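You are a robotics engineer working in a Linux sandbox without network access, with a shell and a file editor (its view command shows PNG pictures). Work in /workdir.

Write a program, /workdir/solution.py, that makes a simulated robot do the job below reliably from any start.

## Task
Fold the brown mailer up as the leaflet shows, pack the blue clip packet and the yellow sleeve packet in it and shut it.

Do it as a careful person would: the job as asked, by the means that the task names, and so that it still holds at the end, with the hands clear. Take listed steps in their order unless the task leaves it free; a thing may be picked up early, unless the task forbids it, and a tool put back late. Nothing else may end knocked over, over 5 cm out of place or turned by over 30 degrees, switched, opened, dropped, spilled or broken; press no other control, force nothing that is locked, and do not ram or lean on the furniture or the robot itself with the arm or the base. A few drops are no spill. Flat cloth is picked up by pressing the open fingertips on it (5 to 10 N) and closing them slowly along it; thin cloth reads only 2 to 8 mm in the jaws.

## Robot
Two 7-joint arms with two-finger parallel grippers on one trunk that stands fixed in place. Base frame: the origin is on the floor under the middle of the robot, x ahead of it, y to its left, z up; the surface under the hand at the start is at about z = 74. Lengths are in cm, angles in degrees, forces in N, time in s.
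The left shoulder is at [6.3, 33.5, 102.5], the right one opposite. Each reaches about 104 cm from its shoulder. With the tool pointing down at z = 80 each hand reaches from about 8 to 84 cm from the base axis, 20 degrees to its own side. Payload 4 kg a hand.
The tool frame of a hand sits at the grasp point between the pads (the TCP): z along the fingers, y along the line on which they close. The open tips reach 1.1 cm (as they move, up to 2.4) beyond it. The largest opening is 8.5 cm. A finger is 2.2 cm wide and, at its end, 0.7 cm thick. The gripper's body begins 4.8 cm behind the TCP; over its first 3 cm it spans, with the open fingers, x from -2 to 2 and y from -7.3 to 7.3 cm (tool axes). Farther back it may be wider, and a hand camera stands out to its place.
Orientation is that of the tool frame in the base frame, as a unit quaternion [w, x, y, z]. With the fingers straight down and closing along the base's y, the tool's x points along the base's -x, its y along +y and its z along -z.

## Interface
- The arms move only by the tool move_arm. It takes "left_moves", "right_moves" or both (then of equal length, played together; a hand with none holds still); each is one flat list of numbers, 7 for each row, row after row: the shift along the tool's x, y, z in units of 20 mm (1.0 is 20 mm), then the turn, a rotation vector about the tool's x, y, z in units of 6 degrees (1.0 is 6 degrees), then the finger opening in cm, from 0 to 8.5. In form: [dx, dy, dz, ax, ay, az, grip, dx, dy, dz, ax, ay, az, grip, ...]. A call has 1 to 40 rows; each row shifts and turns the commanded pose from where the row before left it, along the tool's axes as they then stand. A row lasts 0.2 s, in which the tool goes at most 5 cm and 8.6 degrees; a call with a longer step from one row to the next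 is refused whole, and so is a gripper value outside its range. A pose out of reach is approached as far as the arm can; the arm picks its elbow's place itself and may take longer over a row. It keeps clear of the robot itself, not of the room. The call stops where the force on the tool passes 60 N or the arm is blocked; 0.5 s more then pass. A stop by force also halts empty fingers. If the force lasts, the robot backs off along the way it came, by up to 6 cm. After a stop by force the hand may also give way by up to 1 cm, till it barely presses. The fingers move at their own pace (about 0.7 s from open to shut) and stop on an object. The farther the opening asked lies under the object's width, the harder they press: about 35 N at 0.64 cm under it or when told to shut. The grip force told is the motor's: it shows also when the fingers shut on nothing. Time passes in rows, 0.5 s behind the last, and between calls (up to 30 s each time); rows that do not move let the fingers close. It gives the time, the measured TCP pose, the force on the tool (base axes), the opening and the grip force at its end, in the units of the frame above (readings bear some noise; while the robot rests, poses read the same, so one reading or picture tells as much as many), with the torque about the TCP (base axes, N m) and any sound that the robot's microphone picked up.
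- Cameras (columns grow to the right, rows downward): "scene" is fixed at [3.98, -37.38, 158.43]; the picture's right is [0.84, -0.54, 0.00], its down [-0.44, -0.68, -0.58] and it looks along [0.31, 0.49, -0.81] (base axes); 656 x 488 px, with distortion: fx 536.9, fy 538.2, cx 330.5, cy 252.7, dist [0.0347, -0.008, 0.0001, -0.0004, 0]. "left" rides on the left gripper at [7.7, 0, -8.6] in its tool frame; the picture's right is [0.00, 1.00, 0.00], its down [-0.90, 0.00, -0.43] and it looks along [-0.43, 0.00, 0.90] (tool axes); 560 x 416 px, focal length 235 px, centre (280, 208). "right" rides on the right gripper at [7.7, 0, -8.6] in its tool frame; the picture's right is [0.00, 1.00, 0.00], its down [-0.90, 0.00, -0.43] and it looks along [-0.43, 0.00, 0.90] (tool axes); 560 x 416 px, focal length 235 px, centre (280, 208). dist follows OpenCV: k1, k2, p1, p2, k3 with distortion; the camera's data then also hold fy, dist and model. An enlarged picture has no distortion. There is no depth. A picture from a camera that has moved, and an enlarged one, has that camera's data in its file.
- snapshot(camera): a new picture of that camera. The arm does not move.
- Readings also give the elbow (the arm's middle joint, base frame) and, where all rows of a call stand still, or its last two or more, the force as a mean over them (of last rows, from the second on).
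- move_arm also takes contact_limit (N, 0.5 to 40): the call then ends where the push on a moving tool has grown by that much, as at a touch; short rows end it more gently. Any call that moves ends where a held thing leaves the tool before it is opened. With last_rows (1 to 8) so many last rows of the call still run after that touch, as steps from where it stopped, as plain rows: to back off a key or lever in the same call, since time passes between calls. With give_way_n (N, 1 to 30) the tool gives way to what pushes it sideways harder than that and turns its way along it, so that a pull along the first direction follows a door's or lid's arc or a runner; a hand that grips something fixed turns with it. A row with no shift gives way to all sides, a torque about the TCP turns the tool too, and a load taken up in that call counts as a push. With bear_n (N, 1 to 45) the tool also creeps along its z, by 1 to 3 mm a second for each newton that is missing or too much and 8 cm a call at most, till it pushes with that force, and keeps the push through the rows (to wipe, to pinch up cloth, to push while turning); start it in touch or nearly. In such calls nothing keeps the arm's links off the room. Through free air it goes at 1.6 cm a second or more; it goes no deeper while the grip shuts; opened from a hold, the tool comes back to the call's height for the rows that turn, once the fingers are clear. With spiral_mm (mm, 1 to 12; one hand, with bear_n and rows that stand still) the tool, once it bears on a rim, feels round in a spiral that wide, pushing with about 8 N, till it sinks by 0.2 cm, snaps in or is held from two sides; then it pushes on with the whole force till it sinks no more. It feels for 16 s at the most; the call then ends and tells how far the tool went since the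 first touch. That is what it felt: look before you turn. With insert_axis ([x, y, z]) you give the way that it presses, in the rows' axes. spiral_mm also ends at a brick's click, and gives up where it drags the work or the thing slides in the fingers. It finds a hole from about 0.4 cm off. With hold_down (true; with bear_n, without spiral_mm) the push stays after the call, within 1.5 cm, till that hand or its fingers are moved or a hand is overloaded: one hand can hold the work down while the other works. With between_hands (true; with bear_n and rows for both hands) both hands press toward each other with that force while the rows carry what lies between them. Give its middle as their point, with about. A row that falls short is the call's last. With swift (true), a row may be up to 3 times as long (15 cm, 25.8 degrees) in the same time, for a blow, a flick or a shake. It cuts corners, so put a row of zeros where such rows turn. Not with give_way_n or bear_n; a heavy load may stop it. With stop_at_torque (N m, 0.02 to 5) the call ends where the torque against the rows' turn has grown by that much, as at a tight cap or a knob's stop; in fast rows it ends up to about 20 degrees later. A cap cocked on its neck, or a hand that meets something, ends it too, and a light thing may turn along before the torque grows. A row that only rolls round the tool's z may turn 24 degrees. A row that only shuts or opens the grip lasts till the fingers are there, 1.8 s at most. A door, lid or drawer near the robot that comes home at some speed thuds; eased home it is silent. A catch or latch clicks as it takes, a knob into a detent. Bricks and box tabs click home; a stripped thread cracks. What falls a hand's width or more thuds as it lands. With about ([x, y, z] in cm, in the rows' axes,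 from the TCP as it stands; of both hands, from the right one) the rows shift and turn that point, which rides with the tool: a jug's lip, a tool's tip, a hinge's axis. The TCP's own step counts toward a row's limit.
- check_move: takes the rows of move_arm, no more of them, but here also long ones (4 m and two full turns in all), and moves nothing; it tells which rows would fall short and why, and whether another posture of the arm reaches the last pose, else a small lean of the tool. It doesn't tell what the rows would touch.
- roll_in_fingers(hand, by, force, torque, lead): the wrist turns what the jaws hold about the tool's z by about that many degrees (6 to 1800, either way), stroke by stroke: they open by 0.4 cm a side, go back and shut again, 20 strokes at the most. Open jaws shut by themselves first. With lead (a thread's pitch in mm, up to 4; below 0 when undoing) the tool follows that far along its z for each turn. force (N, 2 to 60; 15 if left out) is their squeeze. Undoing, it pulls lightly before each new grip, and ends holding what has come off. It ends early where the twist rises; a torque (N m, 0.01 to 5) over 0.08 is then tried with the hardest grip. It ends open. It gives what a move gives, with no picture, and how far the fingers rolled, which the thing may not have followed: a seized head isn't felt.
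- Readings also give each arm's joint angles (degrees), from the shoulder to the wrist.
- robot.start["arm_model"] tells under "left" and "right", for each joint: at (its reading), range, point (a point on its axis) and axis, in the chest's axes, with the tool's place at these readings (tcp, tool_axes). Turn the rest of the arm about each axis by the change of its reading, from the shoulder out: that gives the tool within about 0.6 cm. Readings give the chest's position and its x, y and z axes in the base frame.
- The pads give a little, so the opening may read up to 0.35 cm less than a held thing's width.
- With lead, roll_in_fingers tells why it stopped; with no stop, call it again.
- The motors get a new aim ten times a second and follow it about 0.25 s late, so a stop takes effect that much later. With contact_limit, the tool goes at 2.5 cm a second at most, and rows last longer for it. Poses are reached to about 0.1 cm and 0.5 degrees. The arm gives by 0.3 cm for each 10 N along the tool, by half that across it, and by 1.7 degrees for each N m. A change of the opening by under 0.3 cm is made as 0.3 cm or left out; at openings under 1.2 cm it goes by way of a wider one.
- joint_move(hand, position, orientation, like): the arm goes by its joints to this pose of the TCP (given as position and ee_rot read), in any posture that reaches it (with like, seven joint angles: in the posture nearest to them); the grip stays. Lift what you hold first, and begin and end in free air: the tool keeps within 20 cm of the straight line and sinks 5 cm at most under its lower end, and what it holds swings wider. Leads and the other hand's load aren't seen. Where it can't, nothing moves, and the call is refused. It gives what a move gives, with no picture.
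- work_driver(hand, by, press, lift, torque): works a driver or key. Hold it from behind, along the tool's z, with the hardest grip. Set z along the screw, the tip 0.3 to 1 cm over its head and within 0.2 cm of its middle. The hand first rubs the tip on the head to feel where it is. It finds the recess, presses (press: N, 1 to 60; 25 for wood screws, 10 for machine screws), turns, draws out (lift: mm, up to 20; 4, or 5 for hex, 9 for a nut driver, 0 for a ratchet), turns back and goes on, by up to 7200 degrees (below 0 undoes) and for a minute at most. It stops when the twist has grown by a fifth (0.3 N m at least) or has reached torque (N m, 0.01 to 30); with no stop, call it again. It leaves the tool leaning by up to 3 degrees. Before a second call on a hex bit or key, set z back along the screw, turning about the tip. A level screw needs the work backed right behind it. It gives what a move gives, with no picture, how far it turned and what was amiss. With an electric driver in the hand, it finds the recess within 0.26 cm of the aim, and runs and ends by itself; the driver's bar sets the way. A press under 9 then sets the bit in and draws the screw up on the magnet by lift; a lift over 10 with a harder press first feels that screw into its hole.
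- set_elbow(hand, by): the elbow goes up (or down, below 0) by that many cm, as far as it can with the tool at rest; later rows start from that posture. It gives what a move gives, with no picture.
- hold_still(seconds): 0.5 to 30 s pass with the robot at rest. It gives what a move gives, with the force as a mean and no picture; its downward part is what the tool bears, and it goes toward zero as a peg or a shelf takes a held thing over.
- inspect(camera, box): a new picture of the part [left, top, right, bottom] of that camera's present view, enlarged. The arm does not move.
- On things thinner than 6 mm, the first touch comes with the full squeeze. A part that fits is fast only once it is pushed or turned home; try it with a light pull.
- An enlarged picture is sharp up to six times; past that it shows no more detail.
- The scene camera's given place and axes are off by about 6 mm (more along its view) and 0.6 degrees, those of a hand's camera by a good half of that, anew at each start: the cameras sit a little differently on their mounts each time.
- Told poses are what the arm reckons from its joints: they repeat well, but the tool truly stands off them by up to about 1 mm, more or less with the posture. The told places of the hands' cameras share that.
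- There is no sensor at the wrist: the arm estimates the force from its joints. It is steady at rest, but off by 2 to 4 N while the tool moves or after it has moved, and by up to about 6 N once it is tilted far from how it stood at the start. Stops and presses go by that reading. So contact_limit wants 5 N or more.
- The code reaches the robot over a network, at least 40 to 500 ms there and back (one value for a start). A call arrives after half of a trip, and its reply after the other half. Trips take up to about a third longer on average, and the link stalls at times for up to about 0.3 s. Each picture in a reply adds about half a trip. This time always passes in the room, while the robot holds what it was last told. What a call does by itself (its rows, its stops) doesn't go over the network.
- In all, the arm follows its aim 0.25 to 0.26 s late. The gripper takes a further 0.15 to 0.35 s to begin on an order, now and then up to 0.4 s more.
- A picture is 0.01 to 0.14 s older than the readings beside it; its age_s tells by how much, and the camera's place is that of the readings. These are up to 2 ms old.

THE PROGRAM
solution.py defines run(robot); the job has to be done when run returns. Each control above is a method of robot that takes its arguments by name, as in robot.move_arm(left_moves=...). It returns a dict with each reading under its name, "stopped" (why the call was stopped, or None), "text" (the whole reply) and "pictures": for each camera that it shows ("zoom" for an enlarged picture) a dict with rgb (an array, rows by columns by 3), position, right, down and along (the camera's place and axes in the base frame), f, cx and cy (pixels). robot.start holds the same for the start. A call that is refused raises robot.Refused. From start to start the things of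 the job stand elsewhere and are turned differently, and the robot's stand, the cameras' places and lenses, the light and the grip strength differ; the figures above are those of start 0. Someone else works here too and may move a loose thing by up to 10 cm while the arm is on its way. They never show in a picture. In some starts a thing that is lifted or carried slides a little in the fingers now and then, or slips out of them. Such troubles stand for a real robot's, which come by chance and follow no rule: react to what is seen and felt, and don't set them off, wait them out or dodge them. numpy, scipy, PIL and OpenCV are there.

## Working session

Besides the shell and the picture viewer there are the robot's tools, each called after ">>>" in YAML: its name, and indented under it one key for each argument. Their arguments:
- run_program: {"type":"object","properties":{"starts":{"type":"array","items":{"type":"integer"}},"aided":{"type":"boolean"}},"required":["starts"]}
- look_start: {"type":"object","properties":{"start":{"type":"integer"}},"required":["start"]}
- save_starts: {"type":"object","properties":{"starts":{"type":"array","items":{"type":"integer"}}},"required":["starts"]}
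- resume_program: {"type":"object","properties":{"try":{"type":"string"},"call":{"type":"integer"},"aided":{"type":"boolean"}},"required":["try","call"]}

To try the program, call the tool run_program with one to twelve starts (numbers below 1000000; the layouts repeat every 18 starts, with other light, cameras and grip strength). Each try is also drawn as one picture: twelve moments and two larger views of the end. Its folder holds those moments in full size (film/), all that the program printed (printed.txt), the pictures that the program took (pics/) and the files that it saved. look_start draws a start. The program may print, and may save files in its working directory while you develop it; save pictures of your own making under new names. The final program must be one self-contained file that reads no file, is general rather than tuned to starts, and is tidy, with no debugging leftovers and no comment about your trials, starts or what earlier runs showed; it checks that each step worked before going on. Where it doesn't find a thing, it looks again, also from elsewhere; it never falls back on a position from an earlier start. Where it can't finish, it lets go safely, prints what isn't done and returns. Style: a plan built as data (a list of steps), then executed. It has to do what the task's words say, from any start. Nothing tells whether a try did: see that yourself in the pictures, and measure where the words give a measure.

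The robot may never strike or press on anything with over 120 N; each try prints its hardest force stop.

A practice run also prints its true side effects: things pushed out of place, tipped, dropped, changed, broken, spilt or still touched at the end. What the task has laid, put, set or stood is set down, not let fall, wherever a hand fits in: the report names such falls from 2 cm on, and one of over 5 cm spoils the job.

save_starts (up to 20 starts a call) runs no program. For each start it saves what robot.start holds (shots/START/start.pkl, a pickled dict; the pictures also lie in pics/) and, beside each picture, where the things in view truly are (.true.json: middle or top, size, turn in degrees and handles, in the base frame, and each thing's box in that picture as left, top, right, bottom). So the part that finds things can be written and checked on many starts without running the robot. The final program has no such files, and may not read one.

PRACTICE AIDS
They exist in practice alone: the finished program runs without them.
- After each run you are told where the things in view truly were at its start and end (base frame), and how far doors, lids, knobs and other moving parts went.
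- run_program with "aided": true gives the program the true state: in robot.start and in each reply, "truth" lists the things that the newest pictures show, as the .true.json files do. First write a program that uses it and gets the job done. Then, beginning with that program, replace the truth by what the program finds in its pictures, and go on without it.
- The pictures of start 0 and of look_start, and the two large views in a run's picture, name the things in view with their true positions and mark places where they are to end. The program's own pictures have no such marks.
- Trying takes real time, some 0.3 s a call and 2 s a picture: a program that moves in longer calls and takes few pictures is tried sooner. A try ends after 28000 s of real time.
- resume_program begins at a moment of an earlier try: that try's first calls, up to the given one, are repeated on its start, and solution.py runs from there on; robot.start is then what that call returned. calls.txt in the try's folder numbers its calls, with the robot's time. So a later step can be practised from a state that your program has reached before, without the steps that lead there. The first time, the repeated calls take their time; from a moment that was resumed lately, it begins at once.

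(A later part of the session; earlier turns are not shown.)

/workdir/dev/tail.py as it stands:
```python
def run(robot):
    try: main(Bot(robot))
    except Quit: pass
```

>>> resume_program:
  try: "042_start10"
  call: 20
  aided: true

```text
start 10: the program ran to its end; ended at 54 s after 9 calls; force stops 0; side effects: mailer is still touched; mailer left dust is still touched; mailer front is still touched; picture: runs/043_start10/film.png
truly, at the start (base frame, cm): brown mailer middle [39.0, 18.6, 74.1], turned -91.0 degrees; blue clip packet middle [45.9, -17.6, 76.2], turned -109.0 degrees; brown mailer inside top [39.4, 18.6, 74.3], turned -91.0 degrees; yellow sleeve packet middle [37.4, -14.7, 76.2], turned -109.0 degrees; brown mailer left lid wing middle [55.2, 28.3, 74.1], turned to 0.0 degrees (shut 90.0, open 0.0); brown mailer left back ear middle [47.1, 29.3, 74.1], turned to 0.0 degrees (shut 90.0, open 0.0); spares work board middle [40.7, -15.8, 74.7], turned -109.0 degrees; brown mailer left wall top middle [39.2, 33.7, 74.1], turned to -0.0 degrees (shut 90.0, open 0.0); brown mailer left inner wall middle [39.3, 36.9, 74.1], turned to -0.0 degrees (shut 90.0, open 0.0); brown mailer left outer wall middle [39.2, 30.4, 74.1], turned to -0.0 degrees (shut 90.0, open 0.0); brown mailer lid middle [55.1, 18.4, 74.1], turned to -0.0 degrees (shut 90.0, open 0.0); brown mailer back wall middle [47.2, 18.5, 74.1], turned to -0.0 degrees (shut 90.0, open 0.0); brown mailer tuck flap middle [62.7, 18.3, 74.1], turned to -0.0 degrees (shut 90.0, open 0.0); brown mailer left front ear middle [31.2, 29.5, 74.1], turned to -0.0 degrees (shut 90.0, open 0.0); brown mailer right inner wall middle [38.8, 0.4, 74.1], turned to -0.0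 degrees (shut 90.0, open 0.0); brown mailer right wall top middle [38.8, 3.6, 74.1], turned to -0.0 degrees (shut 90.0, open 0.0)
truly, at the end (base frame, cm): brown mailer middle [39.6, 18.4, 74.1], turned -92.0 degrees; blue clip packet middle [45.9, -17.6, 76.2], turned -109.0 degrees; brown mailer inside top [40.0, 18.4, 74.3], turned -92.0 degrees; yellow sleeve packet middle [37.4, -14.7, 76.2], turned -109.0 degrees; brown mailer front wall middle [34.3, 18.6, 77.1], turned to 85.5 degrees (shut 90.0, open 0.0); brown mailer left lid wing middle [56.0, 27.7, 74.4], turned to 6.0 degrees (shut 90.0, open 0.0); brown mailer left back ear middle [48.0, 28.9, 74.2], turned to 0.1 degrees (shut 90.0, open 0.0); brown mailer back wall middle [47.8, 18.2, 74.2], turned to -0.0 degrees (shut 90.0, open 0.0); brown mailer left front ear middle [33.3, 29.0, 76.8], turned to -34.9 degrees (shut 90.0, open 0.0); brown mailer right front ear middle [32.6, 8.3, 76.8], turned to -34.9 degrees (shut 90.0, open 0.0); brown mailer left outer wall middle [40.0, 30.2, 74.2], turned to 0.2 degrees (shut 90.0, open 0.0); brown mailer right outer wall middle [39.2, 6.6, 74.2], turned to 0.2 degrees (shut 90.0, open 0.0); brown mailer lid middle [55.7, 17.9, 74.2], turned to -0.0 degrees (shut 90.0, open 0.0); brown mailer right back ear middle [47.2, 7.4, 74.2], turned to 0.1 degrees (shut 90.0, open 0.0); brown mailer left wall top middle [40.2, 33.5, 74.2], turned to -0.0 degrees (shut 90.0, open 0.0); brown mailer right wall top middle [39.1, 3.4, 74.2], turned to -0.0 degrees (shut 90.0, open 0.0)
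truly, parts that move: brown mailer left lid wing turns from 90 (shut) to 0 (open) degrees: 0 at the start, -0.1 to 6 on the way, 6 at the end; brown mailer left back ear turns from 90 (shut) to 0 (open) degrees: 0 at the start, 0 to 0.1 on the way, 0.1 at the end; brown mailer left wall top turns from 90 (shut) to 0 (open) degrees: -0 at the start, -0 to -0 on the way, -0 at the end; brown mailer left inner wall turns from 90 (shut) to 0 (open) degrees: -0 at the start, -0 to -0 on the way, -0 at the end; brown mailer left outer wall turns from 90 (shut) to 0 (open) degrees: -0 at the start, -0 to 0.7 on the way, 0.2 at the end; brown mailer lid turns from 90 (shut) to 0 (open) degrees: -0 at the start, -0.1 to -0 on the way, -0 at the end; brown mailer back wall turns from 90 (shut) to 0 (open) degrees: -0 at the start, -0 to 3 on the way, -0 at the end; brown mailer tuck flap turns from 90 (shut) to 0 (open) degrees: -0 at the start, -0 to -0 on the way, -0 at the end
above (16.33,13.49,1.52) (0,-1,0) 0.0 0.0 (16.0,9.8,0.2) (0.1,0.1,0.1)
down (16.40,13.37,-0.02) (-2,0,7) 0.0 0.0 (16.1,9.8,0.2) (0.1,0.1,0.1)
-0.2 (16.46,12.97,-0.04) (0,1,6) 0.0 0.0 (16.1,9.8,0.2) (0.3,-0.1,0.1)
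0.3 (16.51,12.67,-0.04) (-1,2,6) 0.0 -0.1 (16.1,9.9,0.2) (0.3,-0.1,0.1)
0.8 (16.51,12.61,-0.04) (-0,7,6) 0.0 -0.1 (16.1,9.8,0.2) (0.6,-0.2,0.3)
1.3 (16.73,12.35,-0.05) (2,10,5) 0.0 -0.0 (16.3,9.6,0.2) (0.9,-0.5,0.5)
0 (16.71,12.23,0.08) (4,9,-0) 0.0 1.1 (16.3,9.5,0.2) (0.7,-0.7,0.4)
0.26 (16.65,12.15,0.29) (3,8,0) 0.0 3.4 (16.4,9.4,0.3) (0.7,-0.6,0.5)
0.65 (16.54,12.05,0.62) (3,6,0) 0.0 5.8 (16.4,9.3,0.4) (0.8,-0.5,0.0)
```

```bash
cd /workdir; ls; ls runs | tail -5; cat mk.sh
```

```text
__pycache__
dev
mk.sh
pics
runs
shots
solution.py
start0
tmp
039_start10
040_start10
041_start10
042_start10
043_start10
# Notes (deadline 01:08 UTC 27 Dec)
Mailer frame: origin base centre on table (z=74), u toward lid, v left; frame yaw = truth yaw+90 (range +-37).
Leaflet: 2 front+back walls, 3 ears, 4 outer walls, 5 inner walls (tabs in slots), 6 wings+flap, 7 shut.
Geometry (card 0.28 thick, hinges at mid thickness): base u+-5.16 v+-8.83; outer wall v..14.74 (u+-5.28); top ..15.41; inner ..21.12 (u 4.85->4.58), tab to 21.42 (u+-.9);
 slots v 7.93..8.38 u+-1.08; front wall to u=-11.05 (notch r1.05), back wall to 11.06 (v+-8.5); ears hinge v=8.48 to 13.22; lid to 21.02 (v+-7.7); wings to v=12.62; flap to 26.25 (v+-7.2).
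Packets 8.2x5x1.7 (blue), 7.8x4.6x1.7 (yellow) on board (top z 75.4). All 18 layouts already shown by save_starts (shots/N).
Physics: crease rest (from above) 32->10 66->31 83->41 104->53 128->67, with 15 s dwell 76 (~0.55*max+6), friction band +-6 deg; ears bind on outer walls beyond 135 (143:12N,155:16N). All mu ~0.38. Front wall moment ~0.25 Nm. Table mu~0.3.
 pry() in dev/prim.py (finger A lifts to 12 deg by friction, hands over to finger B) lifts the flat front wall reliably. After hold_down: lift, then re-sync cmd (offset 1.6 cm).
#!/bin/bash
cd /workdir; cat dev/base.py dev/model.py dev/prim.py "$@" dev/tail.py > solution.py; python3 -m py_compile solution.py
```

```bash
cd /workdir; cat dev/base.py dev/model.py dev/prim.py
```

```text
import numpy as np, cv2, json, pickle, re
from scipy.spatial.transform import Rotation as Rot, Slerp
np.set_printoptions(precision=2, suppress=True, linewidth=160)
HANDS=('left','right')
def unit(v):
    v=np.asarray(v,float); return v/np.linalg.norm(v)
def rot(axis,deg):
    return Rot.from_rotvec(unit(axis)*np.radians(deg)).as_matrix()
X,Y,Z=np.eye(3)
DOWN=np.diag([-1.,1,-1])
def reach(w):
    "how far the tips stand beyond the TCP at opening w"
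    return np.sqrt(5.75**2-(w/2-0.57)**2)-3.32
def qmat(q): return Rot.from_quat([q[1],q[2],q[3],q[0]]).as_matrix()
def matq(R):
    q=Rot.from_matrix(R).as_quat(); return [q[3],q[0],q[1],q[2]]
def fmt(v,n=2): return '('+','.join(f'{x:.{n}f}' for x in v)+')'
class Quit(Exception): pass
class P:
    def __init__(s,p,R,g): s.p=np.array(p,float); s.R=np.array(R,float); s.g=float(g)
    def tip(s): return s.p+s.R[:,2]*reach(s.g)
    def moved(s,d): return P(s.p+np.asarray(d,float),s.R,s.g)
    def __repr__(s): return f'P(tip={s.tip()},z={s.R[:,2]},x={s.R[:,0]},g={s.g:.2f})'
def tipat(t,R,g): return P(np.asarray(t,float)-np.asarray(R)[:,2]*reach(g),R,g)
def between(a,b,t):
    w=Rot.from_matrix(a.R.T@b.R).as_rotvec()
    R=a.R@Rot.from_rotvec(w*t).as_matrix(); g=a.g+(b.g-a.g)*t
    return tipat(a.tip()+(b.tip()-a.tip())*t,R,g)
def nrows(a,b,step,turn):
    ang=np.degrees(Rot.from_matrix(a.R.T@b.R).magnitude())
    return max(1,int(np.ceil(max(np.linalg.norm(b.p-a.p)/step,np.linalg.norm(b.tip()-a.tip())/step,ang/turn,abs(a.g-b.g)/2.2)-1e-6)))
def encode(a,seq):
    out=[]
    for b in seq:
        out+=list(a.R.T@(b.p-a.p)/2)+list(np.degrees(Rot.from_matrix(a.R.T@b.R).as_rotvec())/6)+[min(8.5,max(0,b.g))]
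        a=b
    return [float(x) for x in out]
class Bot:
    def __init__(s,robot):
        s.r=robot; s.last=dict(robot.start); s.n=0; s.T={}; s.cmd={}; s.pics={}
        s.note(robot.start)
        for h in HANDS: s.cmd[h]=s.meas(h)
    def meas(s,h):
        return P(s.last[h+'_position'],qmat(s.last[h+'_ee_rot']),min(8.5,max(0,s.last[h+'_grip_width'])))
    def sync(s,h):
        g=s.cmd[h].g; s.cmd[h]=s.meas(h); s.cmd[h].g=g
    def note(s,r):
        s.last.update(r); s.pics.update(r.get('pictures') or {})
        t=r.get('truth')
        s.seen=[]
        if t:
            for x in (t['things'] if isinstance(t,dict) else t): s.T[x['name']]=x; s.seen.append(x['name'])
        return r
    def call(s,name,**k):
        s.n+=1
        return s.note(getattr(s.r,name)(**k))
    def go(s,left=None,right=None,step=3.5,turn=7.5,wait=0,**k):
        W={h:(w if isinstance(w,list) else [w]) for h,w in (('left',left),('right',right)) if w is not None}
        m=max(len(w) for w in W.values())
        for h in W: W[h]=W[h]+[W[h][-1]]*(m-len(W[h]))
        seq={h:[] for h in W}; cur={h:s.cmd[h] for h in W}
        for i in range(m):
            n=max(nrows(cur[h],W[h][i],step,turn) for h in W)
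            for h in W:
                seq[h]+=[between(cur[h],W[h][i],(j+1)/n) for j in range(n)]; cur[h]=W[h][i]
        for h in W: seq[h]+=[cur[h]]*wait
        while seq[h]:
            r=s.call('move_arm',**{h+'_moves':encode(s.cmd[h],seq[h][:40]) for h in W},**k)
            why=r['stopped']
            odd=[l for l in r['text'].split('\n') if not l.startswith(('time','left_','right_','chest','left joints','right joints','stops so far'))]
            if odd and not why: print('  NOTE',s.n,' / '.join(odd)[:330])
            if why and 'left the tool' in why:
                i=int(re.search(r'row (\d+)',why).group(1))-1
                for h in W: s.sync(h)
                n=max(nrows(s.cmd[h],seq[h][i],step,turn) for h in W)
                for h in W: seq[h]=[between(s.cmd[h],seq[h][i],(j+1)/n) for j in range(n)]+seq[h][i+1:]
                continue
            for h in W: s.cmd[h]=seq[h][:40][-1]; seq[h]=seq[h][40:]
            if not why and 'bear_n' not in k and max(np.linalg.norm(s.meas(h).p-s.cmd[h].p) for h in W)>2.5:
                s.show('SHORT'); print({h:s.last[h+'_joint angles'] for h in W}); raise Quit
            if why or 'bear_n' in k:
                for h in W: s.sync(h)
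            if why:
                print('  STOP',s.n,why[:90])
                if 'contact_limit' not in k: s.show('stop'); raise Quit
                break
        return r
    def angles(s):
        ab=lambda n:''.join(w[0] for w in n.split()[2:]).upper() if len(n.split())>3 else n.split()[2]
        return ' '.join(f"{ab(n)}={s.T[n]['now']:.0f}" for n in sorted(s.seen) if abs(s.T[n].get('now',0))>=0.5)
    def show(s,tag='',hands=HANDS):
        o=f"[{s.n}] {tag} t={s.last['time']:.0f}"
        for h in hands:
            m=s.meas(h); o+=f" |{h[0]} {fmt(s.loc(m.tip()))} e{fmt(s.M.T@(m.p-s.cmd[h].p))} F{fmt(s.M.T@np.array(s.last[h+'_force']),0)} w{s.last[h+'_grip_width']:.1f} q{s.last[h+'_joint angles'][6]:.0f}"
        if s.seen:
            m=s.T.get('brown mailer') if 'brown mailer' in s.seen else None
            o+=' '+(f"M{fmt(s.loc(m['centre']),1)} y{m['yaw']:.0f} t{m['tilt']} " if m else '')+s.angles()
        print(o)
    O=np.array([0,0,74.]); M=np.eye(3)
    def frame(s,c,yaw): s.O=np.array([c[0],c[1],74.]); s.M=rot(Z,yaw)
    def true_frame(s):
        m=s.T['brown mailer']; s.frame(m['centre'],m['yaw']+90)
    def loc(s,p): return s.M.T@(np.asarray(p,float)-s.O)
    def at(s,t,R=DOWN,g=0): return tipat(s.O+s.M@np.asarray(t,float),s.M@R,g)
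    def zoom(s,p,size,cam='scene'):
        "enlarged picture around a point of the mailer's frame"
        c=s.pics[cam]; d=s.O+s.M@np.asarray(p,float)-c['position']; z=d@c['along']
        x=c['cx']+c['f']*(d@c['right'])/z; y=c['cy']+c['f']*(d@c['down'])/z; h=c['f']*size/z/2
        H,Wd=c['rgb'].shape[:2]
        return s.call('inspect',camera=cam,box=[int(max(0,x-h)),int(max(0,y-h*.75)),int(min(Wd,x+h)),int(min(H,y+h*.75))])
    def put(s,q,t,R,g):
        "pose that has the point q (tool axes, z from the tips' end) at t (mailer's frame)"
        return s.at(np.asarray(t,float)-R@np.asarray(q,float),R,g)
    def hold(s,h,n): return s.go(**{h:s.cmd[h]},wait=2,bear_n=n,hold_down=True,insert_axis=list(s.cmd[h].R.T@-Z))
def cs(a): return np.cos(np.radians(a))
def sn(a): return np.sin(np.radians(a))
# --- card model (mailer frame: u toward the lid, v left, z up; hinges at mid thickness)
HALF=0.14
def _panels():
    def sym(half): return half+[(u,-v) for u,v in half[::-1]]
    notch=[(-11.05+1.05*cs(a),1.05*sn(a)) for a in (90,60,30,5)]
    corner=[(23.95+2.3*sn(a),4.9+2.3*cs(a)) for a in (0,22,45,68,90)]
    out={'base':(None,None,None,sym([(-5.16,8.83),(5.16,8.83)])),
         'front':('base',(-5.16,0),Y,sym([(-5.16,8.5),(-11.05,8.5)]+notch)),
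         'back':('base',(5.16,0),-Y,sym([(5.16,8.5),(11.06,8.5)])),
         'lid':('back',(11.06,0),-Y,sym([(11.06,7.7),(21.02,7.7)])),
         'flap':('lid',(21.02,0),-Y,sym([(21.02,7.2)]+corner))}
    ear=[(5.46,8.48),(5.46,12.85),(5.85,13.22),(9.2,13.22),(10.65,10.75),(10.85,8.48)]
    wing=[(11.4,7.7),(11.55,8.6),(12,9.6),(12.85,10.6),(14,11.6),(15.5,12.62),(18.65,12.62),(20.35,7.7)]
    for s,n in ((1,'L'),(-1,'R')):
        def part(parent,v,pts): return parent,(0,s*v),s*X,[(a,s*b) for a,b in pts]
        def both(half): return half+[(-u,v) for u,v in half[::-1]]
        out['fear'+n]=part('front',8.48,[(-u,v) for u,v in ear])
        out['bear'+n]=part('back',8.48,ear)
        out['wing'+n]=part('lid',7.7,wing)
        out['outer'+n]=part('base',8.83,both([(5.28,8.83),(5.28,14.74)]))
        out['top'+n]=part('outer'+n,14.74,both([(4.87,14.74),(4.87,15.41)]))
        out['inner'+n]=part('top'+n,15.41,both([(4.85,15.41),(4.58,21.12),(.95,21.12),(.8,21.42)]))
    return out
PANELS=_panels()
def placed(angles):
    "each panel's rotation and shift from the flat blank"
    out={}
    for n,(parent,at,axis,_) in PANELS.items():
        if parent is None: out[n]=(np.eye(3),np.zeros(3)); continue
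        R,t=out[parent]; h=np.array([*at,HALF]); F=rot(axis,angles.get(n,0))
        out[n]=(R@F,R@(h-F@h)+t)
    return out
def on(panel,angles,u,v,z=HALF):
    R,t=placed(angles)[panel]; return R@np.array([u,v,z])+t
def aim(back,cam):
    "tool orientation from the direction tip-to-wrist and the side that the camera is on"
    z=-unit(back); x=unit(np.asarray(cam,float)-z*(z@cam)); return np.column_stack([x,np.cross(z,x),z])
def lean(az,tilt): return np.array([sn(tilt)*cs(az),sn(tilt)*sn(az),cs(tilt)])
CORN=np.array([(x,y,0) for x in(-1.1,1.1) for y in(-.7,.7)])
def touch(b,p,n,R,gap=0):
    "shut fingertips over the point p of a face whose normal is n"
    n=unit(n); return b.at(np.asarray(p,float)+n*(gap+(-(CORN@R.T)@n).max()),R,0)
def face(b,panel,ang,u,v,R,gap=0):
    "shut fingertips on the outer face of a panel"
    F,t=placed(ang)[panel]; return touch(b,F@np.array([u,v,0])+t,-F[:,2],R,gap)
def refresh(b):
    if 'brown mailer' not in b.seen or b.T['brown mailer']['tilt']>1: print('  no frame'); return
    m=b.T['brown mailer']; y=(m['yaw']+90+90)%180-90
    for n in ('inner wall','wall top','outer wall'):
        l,r=('brown mailer %s %s'%(s,n) for s in HANDS)
        if l in b.seen and r in b.seen:
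            d=np.array(b.T[l]['centre'])-b.T[r]['centre']; y=np.degrees(np.arctan2(-d[0],d[1])); break
    b.frame(m['centre'],y); b.yaw=y
def holdat(b,h,u,v,R,N=30,up=8):
    b.go(**{h:[touch(b,[u,v,.28],Z,R,up),touch(b,[u,v,.28],Z,R,.3)]}); b.hold(h,N)
def lift(b,h,d=8): b.go(**{h:b.cmd[h].moved([0,0,d])})
def ang(b,n): return b.T['brown mailer '+n]['now']
def pry(b,h,hinge,out,L,side,over=1.2,g=6,rise=1.5,dbg=False,cam=1,tail=True):
    "lift the free edge of a flat panel (hinge point, outward direction) with one finger and hand it to the other"
    out=np.array(out,float); al=np.cross(Z,out)*side; R0=aim(Z,out*cam); hinge=np.array(hinge,float)
    s=np.sign(R0[:,1]@al); A=[-1.1*cam,s*g/2,0]; B=[-1.1*cam,-s*(g/2+.35),0]
    def R(yaw,roll,back=0): return rot(np.cross(Z,out),back)@rot(Z,yaw*side)@rot(out,roll*side)@R0
    def edge(z,o): return hinge+out*(np.sqrt(L*L-max(z,0)**2)-o)+Z*z
    def a(z,o,roll,yaw=8): return b.put(A,edge(z,o)+al*g/2,R(yaw,roll),g)
    roll=np.degrees(np.arcsin((rise-.35)/(g+.7)))
    b.go(**{h:[a(0,-.9,0).moved([0,0,3]),a(0,-.9,0).moved([0,0,.6]),a(-.15,-.7,0)]},step=2)
    b.go(**{h:[a(-.15,over,0),a(rise*.4,over,roll*.4),a(rise,over,roll)]},step=.6)
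    if dbg: b.show('A up',[h])
    def bb(z,o,back): return b.put(B,edge(z,o)-al*(g/2+.35)-Z*(rise-.4),R(-8,roll,back),g)
    b.go(**{h:bb(rise,over,0)},turn=4)
    if dbg: b.show('B in',[h])
    if not tail: return
    b.go(**{h:[bb(rise+.8,over+.2,10),bb(rise+1.6,over+.4,25)]},step=.7,turn=5)
    if dbg: b.show('B up',[h])
def unhold(b,h,d=7):
    b.go(**{h:b.cmd[h].moved([0,0,d+1.5])},wait=1); b.sync(h)
def where(b,n):
    t=b.T['brown mailer '+n]; return fmt(b.loc(t['centre']),1) if 'brown mailer '+n in b.seen else '?'
```

```bash
cd /workdir; cat dev/f1.py; cat dev/m.py
```

```text
def blend(R0,R1,k): return R0@Rot.from_rotvec(Rot.from_matrix(R0.T@R1).as_rotvec()*np.clip(k,0,1)).as_matrix()
def holdopen(b,h,u,v,R,N=40,g=8.5,up=9,via=0):
    p=touch(b,[u,v,.28],Z,R,.3); p=tipat(p.tip(),p.R,g); d=b.M@X*via
    b.go(**{h:[p.moved(d+[0,0,up]),p.moved(d+[0,0,.3]),p]}); b.hold(h,N)
def unhold(b,h,d=7,via=0):
    r=b.go(**{h:b.cmd[h].moved([0,0,2.2])},wait=1); b.sync(h); b.go(**{h:[b.cmd[h].moved(b.M@X*via),b.cmd[h].moved(b.M@X*via+[0,0,d])]})
def gp(p,g): return tipat(p.tip(),p.R,g)
def press(b,h,n,N,rows): return b.go(**{h:b.cmd[h]},wait=rows,bear_n=N,insert_axis=list(b.cmd[h].R.T@b.M@unit(n)))
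def pry2(b,h,edge,out,side,cam,g,rise,over,end,yaw=8,dbg=False,pause=1,tilt=45):
    "edge: middle of the free edge; side: +1 if finger A is on the left seen from the panel; cam +1 camera outward"
    out=np.array(out,float); al=np.cross(Z,out)*side; R0=aim(Z,out*cam); edge=np.array(edge,float); w=g/2+.7
    s=np.sign(R0[:,1]@al); A=[-1.1*cam,s*w,0]; B=[-1.1*cam,-s*w,0]
    roll=np.degrees(np.arcsin((rise-.15)/(2*w)))
    def R(y,r,back=0): return rot(np.cross(Z,out),back)@rot(Z,y*side)@rot(out,r*side)@R0
    def a(o,z,r): return b.put(A,edge-out*o+Z*z+al*w,R(yaw,r),g)
    def c(o,z,r,back,y=-yaw): return b.put(B,edge-out*o+Z*z-al*w*cs(roll),R(y,r,back),g)
    def seg(tag,ps,**k):
        b.go(**{h:ps},**k)
        if dbg: b.show(tag,[h])
    b.go(**{h:[a(-.9,6,0),a(-.9,1.5,0)]},wait=1); b.sync(h)
    b.go(**{h:[a(-.9,.4,0),a(-.7,-.35,0)]},step=1)
    seg('A up',[a(over,-.35,0)]*(1+pause)+[a(over,rise*.4,roll*.4),a(over+.1,rise,roll)],step=.6,turn=5)
    seg('B in',[c(over+.1,.15,roll,0)],turn=5)
    seg('lean',[c(over+.3,.85,roll*.5,15),c(over*.6+.9,1.45,0,30)],step=.6,turn=4)
    seg('under',[c(*end,0,tilt,0)],step=.8,turn=5)
def front(b):
    holdopen(b,'left',2.9,0,aim(lean(0,6),X),33)
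    pry2(b,'right',[-11.05,0,0],-X,-1,1,6,1.1,1.3,(2.6,2.6))
    def O(a): return gp(face(b,'front',{'front':a},-9.7,0,aim(lean(180,np.interp(a,[90,150],[42,28])),-X)),6)
    b.go(right=[O(a) for a in (60,75,90,105,120,135,145,155)],step=1.5)
    press(b,'right',[sn(160),0,cs(160)],24,12); b.show('over',[])
    b.go(right=[O(a) for a in (150,140,120,100,80)]+[O(80).moved([0,0,10])],step=1.5); b.show('rest',[])
    unhold(b,'left',10); refresh(b)
def back(b):
    b.go(left=b.at([15,14,14],aim(Z,-Y),0))
    holdopen(b,'right',-2.3,0,aim(lean(180,14),-X),35,via=1.2); refresh(b); b.show('held',['right'])
    pry2(b,'left',[17.07,12.62,0],Y,1,-1,0,.65,1.3,(3.0,1.9),yaw=12); refresh(b)
    def Rw(th):
        t=min(th,60); e,psi=(np.interp(t,[0,15,45,60],k) for k in ([28,24,3,-8],[0,10,35,38]))
        R=rot(-Y,t)@aim([cs(e)*sn(psi),cs(e)*cs(psi),sn(e)],Z); Rm=aim([.45,.65,.62],Z)
        return R if th<=60 else blend(R,Rm,(th-60)/20) if th<=80 else blend(Rm,aim([.42,.35,.83],X),(th-80)/25)
    def O(th,lid,w,u,v):
        return face(b,'wingL' if v>7.7 else 'lid' if u>11.06 else 'back',{'back':th,'lid':lid,'wingL':w},u,v,Rw(th))
    b.go(left=[b.put([1.1,0,0],[17.07,9.4,2.3],Rw(0),0)]+[O(*k) for k in ((15,4,25,17,9.5),(30,6,22,16.5,9.3),(45,6,18,16,8.8),(60,6,0,15.5,6.5))],step=1.3)
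    b.go(left=[O(*k) for k in ((80,5,0,15,5.5),(95,0,0,14.5,4.5),(105,-3,0,12.5,3.5))],step=2)
    b.go(left=[O(t,0,0,9.4,v) for t,v in ((110,3),(120,2),(135,1),(150,1))],step=1.5)
    press(b,'left',[-sn(160),0,cs(160)],34,22); b.show('over')
    b.go(left=[O(t,0,0,9.4,1) for t in (140,120)]+[O(110,0,0,9.4,1).moved(b.M@d) for d in ([4,0,5],[8,5,13],[8,17,14])],step=1.5); b.show('rest',['left'])
    unhold(b,'right',12,via=1.2); b.show('free',[]); refresh(b)
def Rear(s,az): return aim(lean(az,58),Z) if s>0 else aim(lean(-az,45),-X)
def ear(b,h,s,e,top=165,dwell=5):
    "s: +1 left, e: -1 front, +1 back"
    def E(a,r=3.5,z=1.7,gap=0):
        d=np.array([-e*sn(a),s*cs(a),0]); n=np.array([e*cs(a),s*sn(a),0])
        return touch(b,np.array([e*5.16,s*8.48,z])+d*r+n*.14,n,Rear(s,90+e*np.interp(a,[0,90,165],[-5,0,15])),gap)
    p=b.at([e*9.8,s*10.4,1.9],Rear(s,90-e*5),0)
    b.go(**{h:[p.moved(b.M@[0,s*6,6]),p.moved(b.M@[0,s*5,1.5]),p]})
    b.go(**{h:[E(a) for a in list(range(0,top,15))+[top]]},step=1.2,wait=2); pass
    b.call('hold_still',seconds=dwell)
    b.go(**{h:[E(a) for a in (150,130,110,90,75)]+[E(75).moved(b.M@[0,s*6,5])]},step=1.5)
def nudge(b,h):
    R=aim(lean(-90,10),-X); p=lambda a,gap: face(b,'front',{'front':a},-10,3,aim(lean(180,35),-X),gap)
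    b.go(**{h:[b.at([-9,-12,10],aim(lean(200,30),-X),0),p(68,.8).moved(b.M@[-1,0,6]),p(68,.8)]}); b.go(**{h:p(94,0)},step=.5,wait=1); b.show('nudge',[h])
    b.go(**{h:[p(75,.5),p(75,.5).moved(b.M@[0,0,8]),b.at([0,-3,24],R,0)]})
    q=lambda w,l: b.at(on('flap',{'back':w,'lid':l},26.25,-3)+[1.2,0,-2.2],R,0)
    b.go(**{h:[q(70,-40).moved([0,0,9]),q(70,-40)]+[q(*k) for k in ((78,-35),(85,-28),(92,-22))]},step=2.5,wait=1); b.show('nudge',[])
    b.go(**{h:[q(85,-32),q(85,-32).moved([0,0,7])]})
def ears(b,s):
    h,o=HANDS[::s]
    b.go(**{h:b.at([0,s*20,12],Rear(s,90),0)})
    holdopen(b,o,0,-s*15.5,aim(Z,X if o=='left' else -X),30); refresh(b)
    ear(b,h,s,1); ear(b,h,s,-1); b.show('rest',[o])
    if s<0: nudge(b,h); b.show('nudged',[])
    unhold(b,o,10)
def finger(b,p,n,R,g,s):
    "open jaws with the tip of the finger on side s of the tool's y on a face"
    C=np.array([(x,s*(g/2+y),0) for x in(-1.1,1.1) for y in(0,.7)]); c=C.mean(0); n=unit(n)
    return b.put(c,np.asarray(p,float)+n*(-((C-c)@R.T)@n).max(),R,g)
def holdwall(b,h,s):
    R=aim(Z,-X if h=='right' else X); p=b.at([0,s*8.5,3.5],R,3.5)
    b.go(**{h:[p.moved([0,0,8]),p]}); b.go(**{h:gp(p,0)},wait=2); b.show('wall held',[h])
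def roll(b,s):
    h,o=HANDS[::s]; n='LR'[s<0]
    def pt(th,a,T,r):
        F,t=placed({'outer'+n:th,'top'+n:a,'inner'+n:T-a})['inner'+n]; return F@[0,s*(15.41+r),0]+t,-F[:,2]
    def Rl(l): return rot(Y,-14*(s>0))@aim(lean(s*90,l),s*X)
    R0=aim(lean(s*90,45),s*Y)
    b.go(**{h:[gp(touch(b,*pt(th,8,15,3.9),R0),5) for th in (25,40,55)]+[touch(b,*pt(th,8,15,3.9),R0) for th in (70,85)]+[touch(b,*pt(90,10,20,3.9),Rl(45))]},step=2); b.show('90',[h])
    def I(a,T,r,l,g=None):
        p,nn=pt(90,a,T,r)
        return finger(b,p,nn,Rl(l),g or (9.0-s*p[1])/cs(l),1)
    b.go(**{h:[I(24,40,3.9,38,2.5),I(40,65,3.9,28,5.2),I(55,90,3.9,20,5.2)]},step=1.5); b.show('T90',[h])
    for k in ((65,110,3.7,16),(80,118,2.2,16),(94,122,1.0,16),(92,140,1.8,12),(90,155,2.7,6),(90,168,3.3,2),(90,176,3.5,0)):
        b.go(**{h:I(*k)},step=.5,wait=1); b.show(f'{k[1]}',[h])
    b.go(**{h:gp(b.cmd[h],.4)},wait=2); b.show('squeezed',[h])
    b.go(**{h:[gp(b.cmd[h],3)]*4+[gp(b.cmd[h],3).moved([0,0,7]),gp(b.cmd[h],3).moved(b.M@[0,s*10,12])]}); b.show('done',[h])
def side(b,s):
    h,o=HANDS[::s]
    b.go(**{h:b.at([0,s*22,12],aim(Z,s*Y),5)})
    if s>0: holdopen(b,o,0,-s*3.5,aim(lean(-s*90,8),Y),35,g=0)
    else: holdwall(b,o,-s)
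    refresh(b)
    pry2(b,h,[0,s*21.12,0],s*Y,s,1,5,1.1,1.4,(2.4,2.6),tilt=35); b.show('under')
    roll(b,s)
    if s>0: unhold(b,o,10)
    else: b.go(**{o:[gp(b.cmd[o],3)]*3+[gp(b.cmd[o],3).moved([0,0,9])]})
def peek(b,h='left'):
    b.go(left=b.at([-3,12,24],aim(Z,X),8.5),right=b.at([-2,-18,16],DOWN,8.5)); b.call('snapshot',camera=h); b.show('look',[]); refresh(b)
def main(b):
    b.true_frame(); refresh(b); b.cmd['left'].g=0; b.cmd['right'].g=8.5
    h='left'; out=Y; side=1; cam=-1; g=0; yaw=12; edge=np.array([17.07,12.62,0])
    al=np.cross(Z,out)*side; R0=aim(Z,out*cam); w=g/2+.7
    s=np.sign(R0[:,1]@al); A=[-1.1*cam,s*w,0]
    def R(y,r,back=0): return rot(np.cross(Z,out),back)@rot(Z,y*side)@rot(out,r*side)@R0
    def a(o,z,r): return b.put(A,edge-out*o+Z*z+al*w,R(yaw,r),g)
    def sh(t):
        m=b.meas(h); print(t,fmt(b.loc(m.tip()+m.R@A)),fmt(b.M.T@np.array(b.last['left_force']),0),b.last['left_grip_width'],b.T['brown mailer left lid wing']['now'],where(b,'left lid wing'),fmt(b.M.T@np.degrees(Rot.from_matrix(m.R@b.cmd[h].R.T).as_rotvec()),1))
    b.go(**{h:[a(-.9,6,0),a(-.9,1.5,0)]},wait=1); sh('above'); b.sync(h)
    b.go(**{h:[a(-.9,.4,0),a(-.7,-.35,0)]},step=1); sh('down')
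    for o in (-.2,.3,.8,1.3):
        b.go(**{h:a(o,-.35,0)},step=.6); sh(o)
    for z,r in ((0,4),(.26,8),(.65,21)):
        b.go(**{h:a(1.3,z,r)},step=.6,turn=5); sh(z)
```

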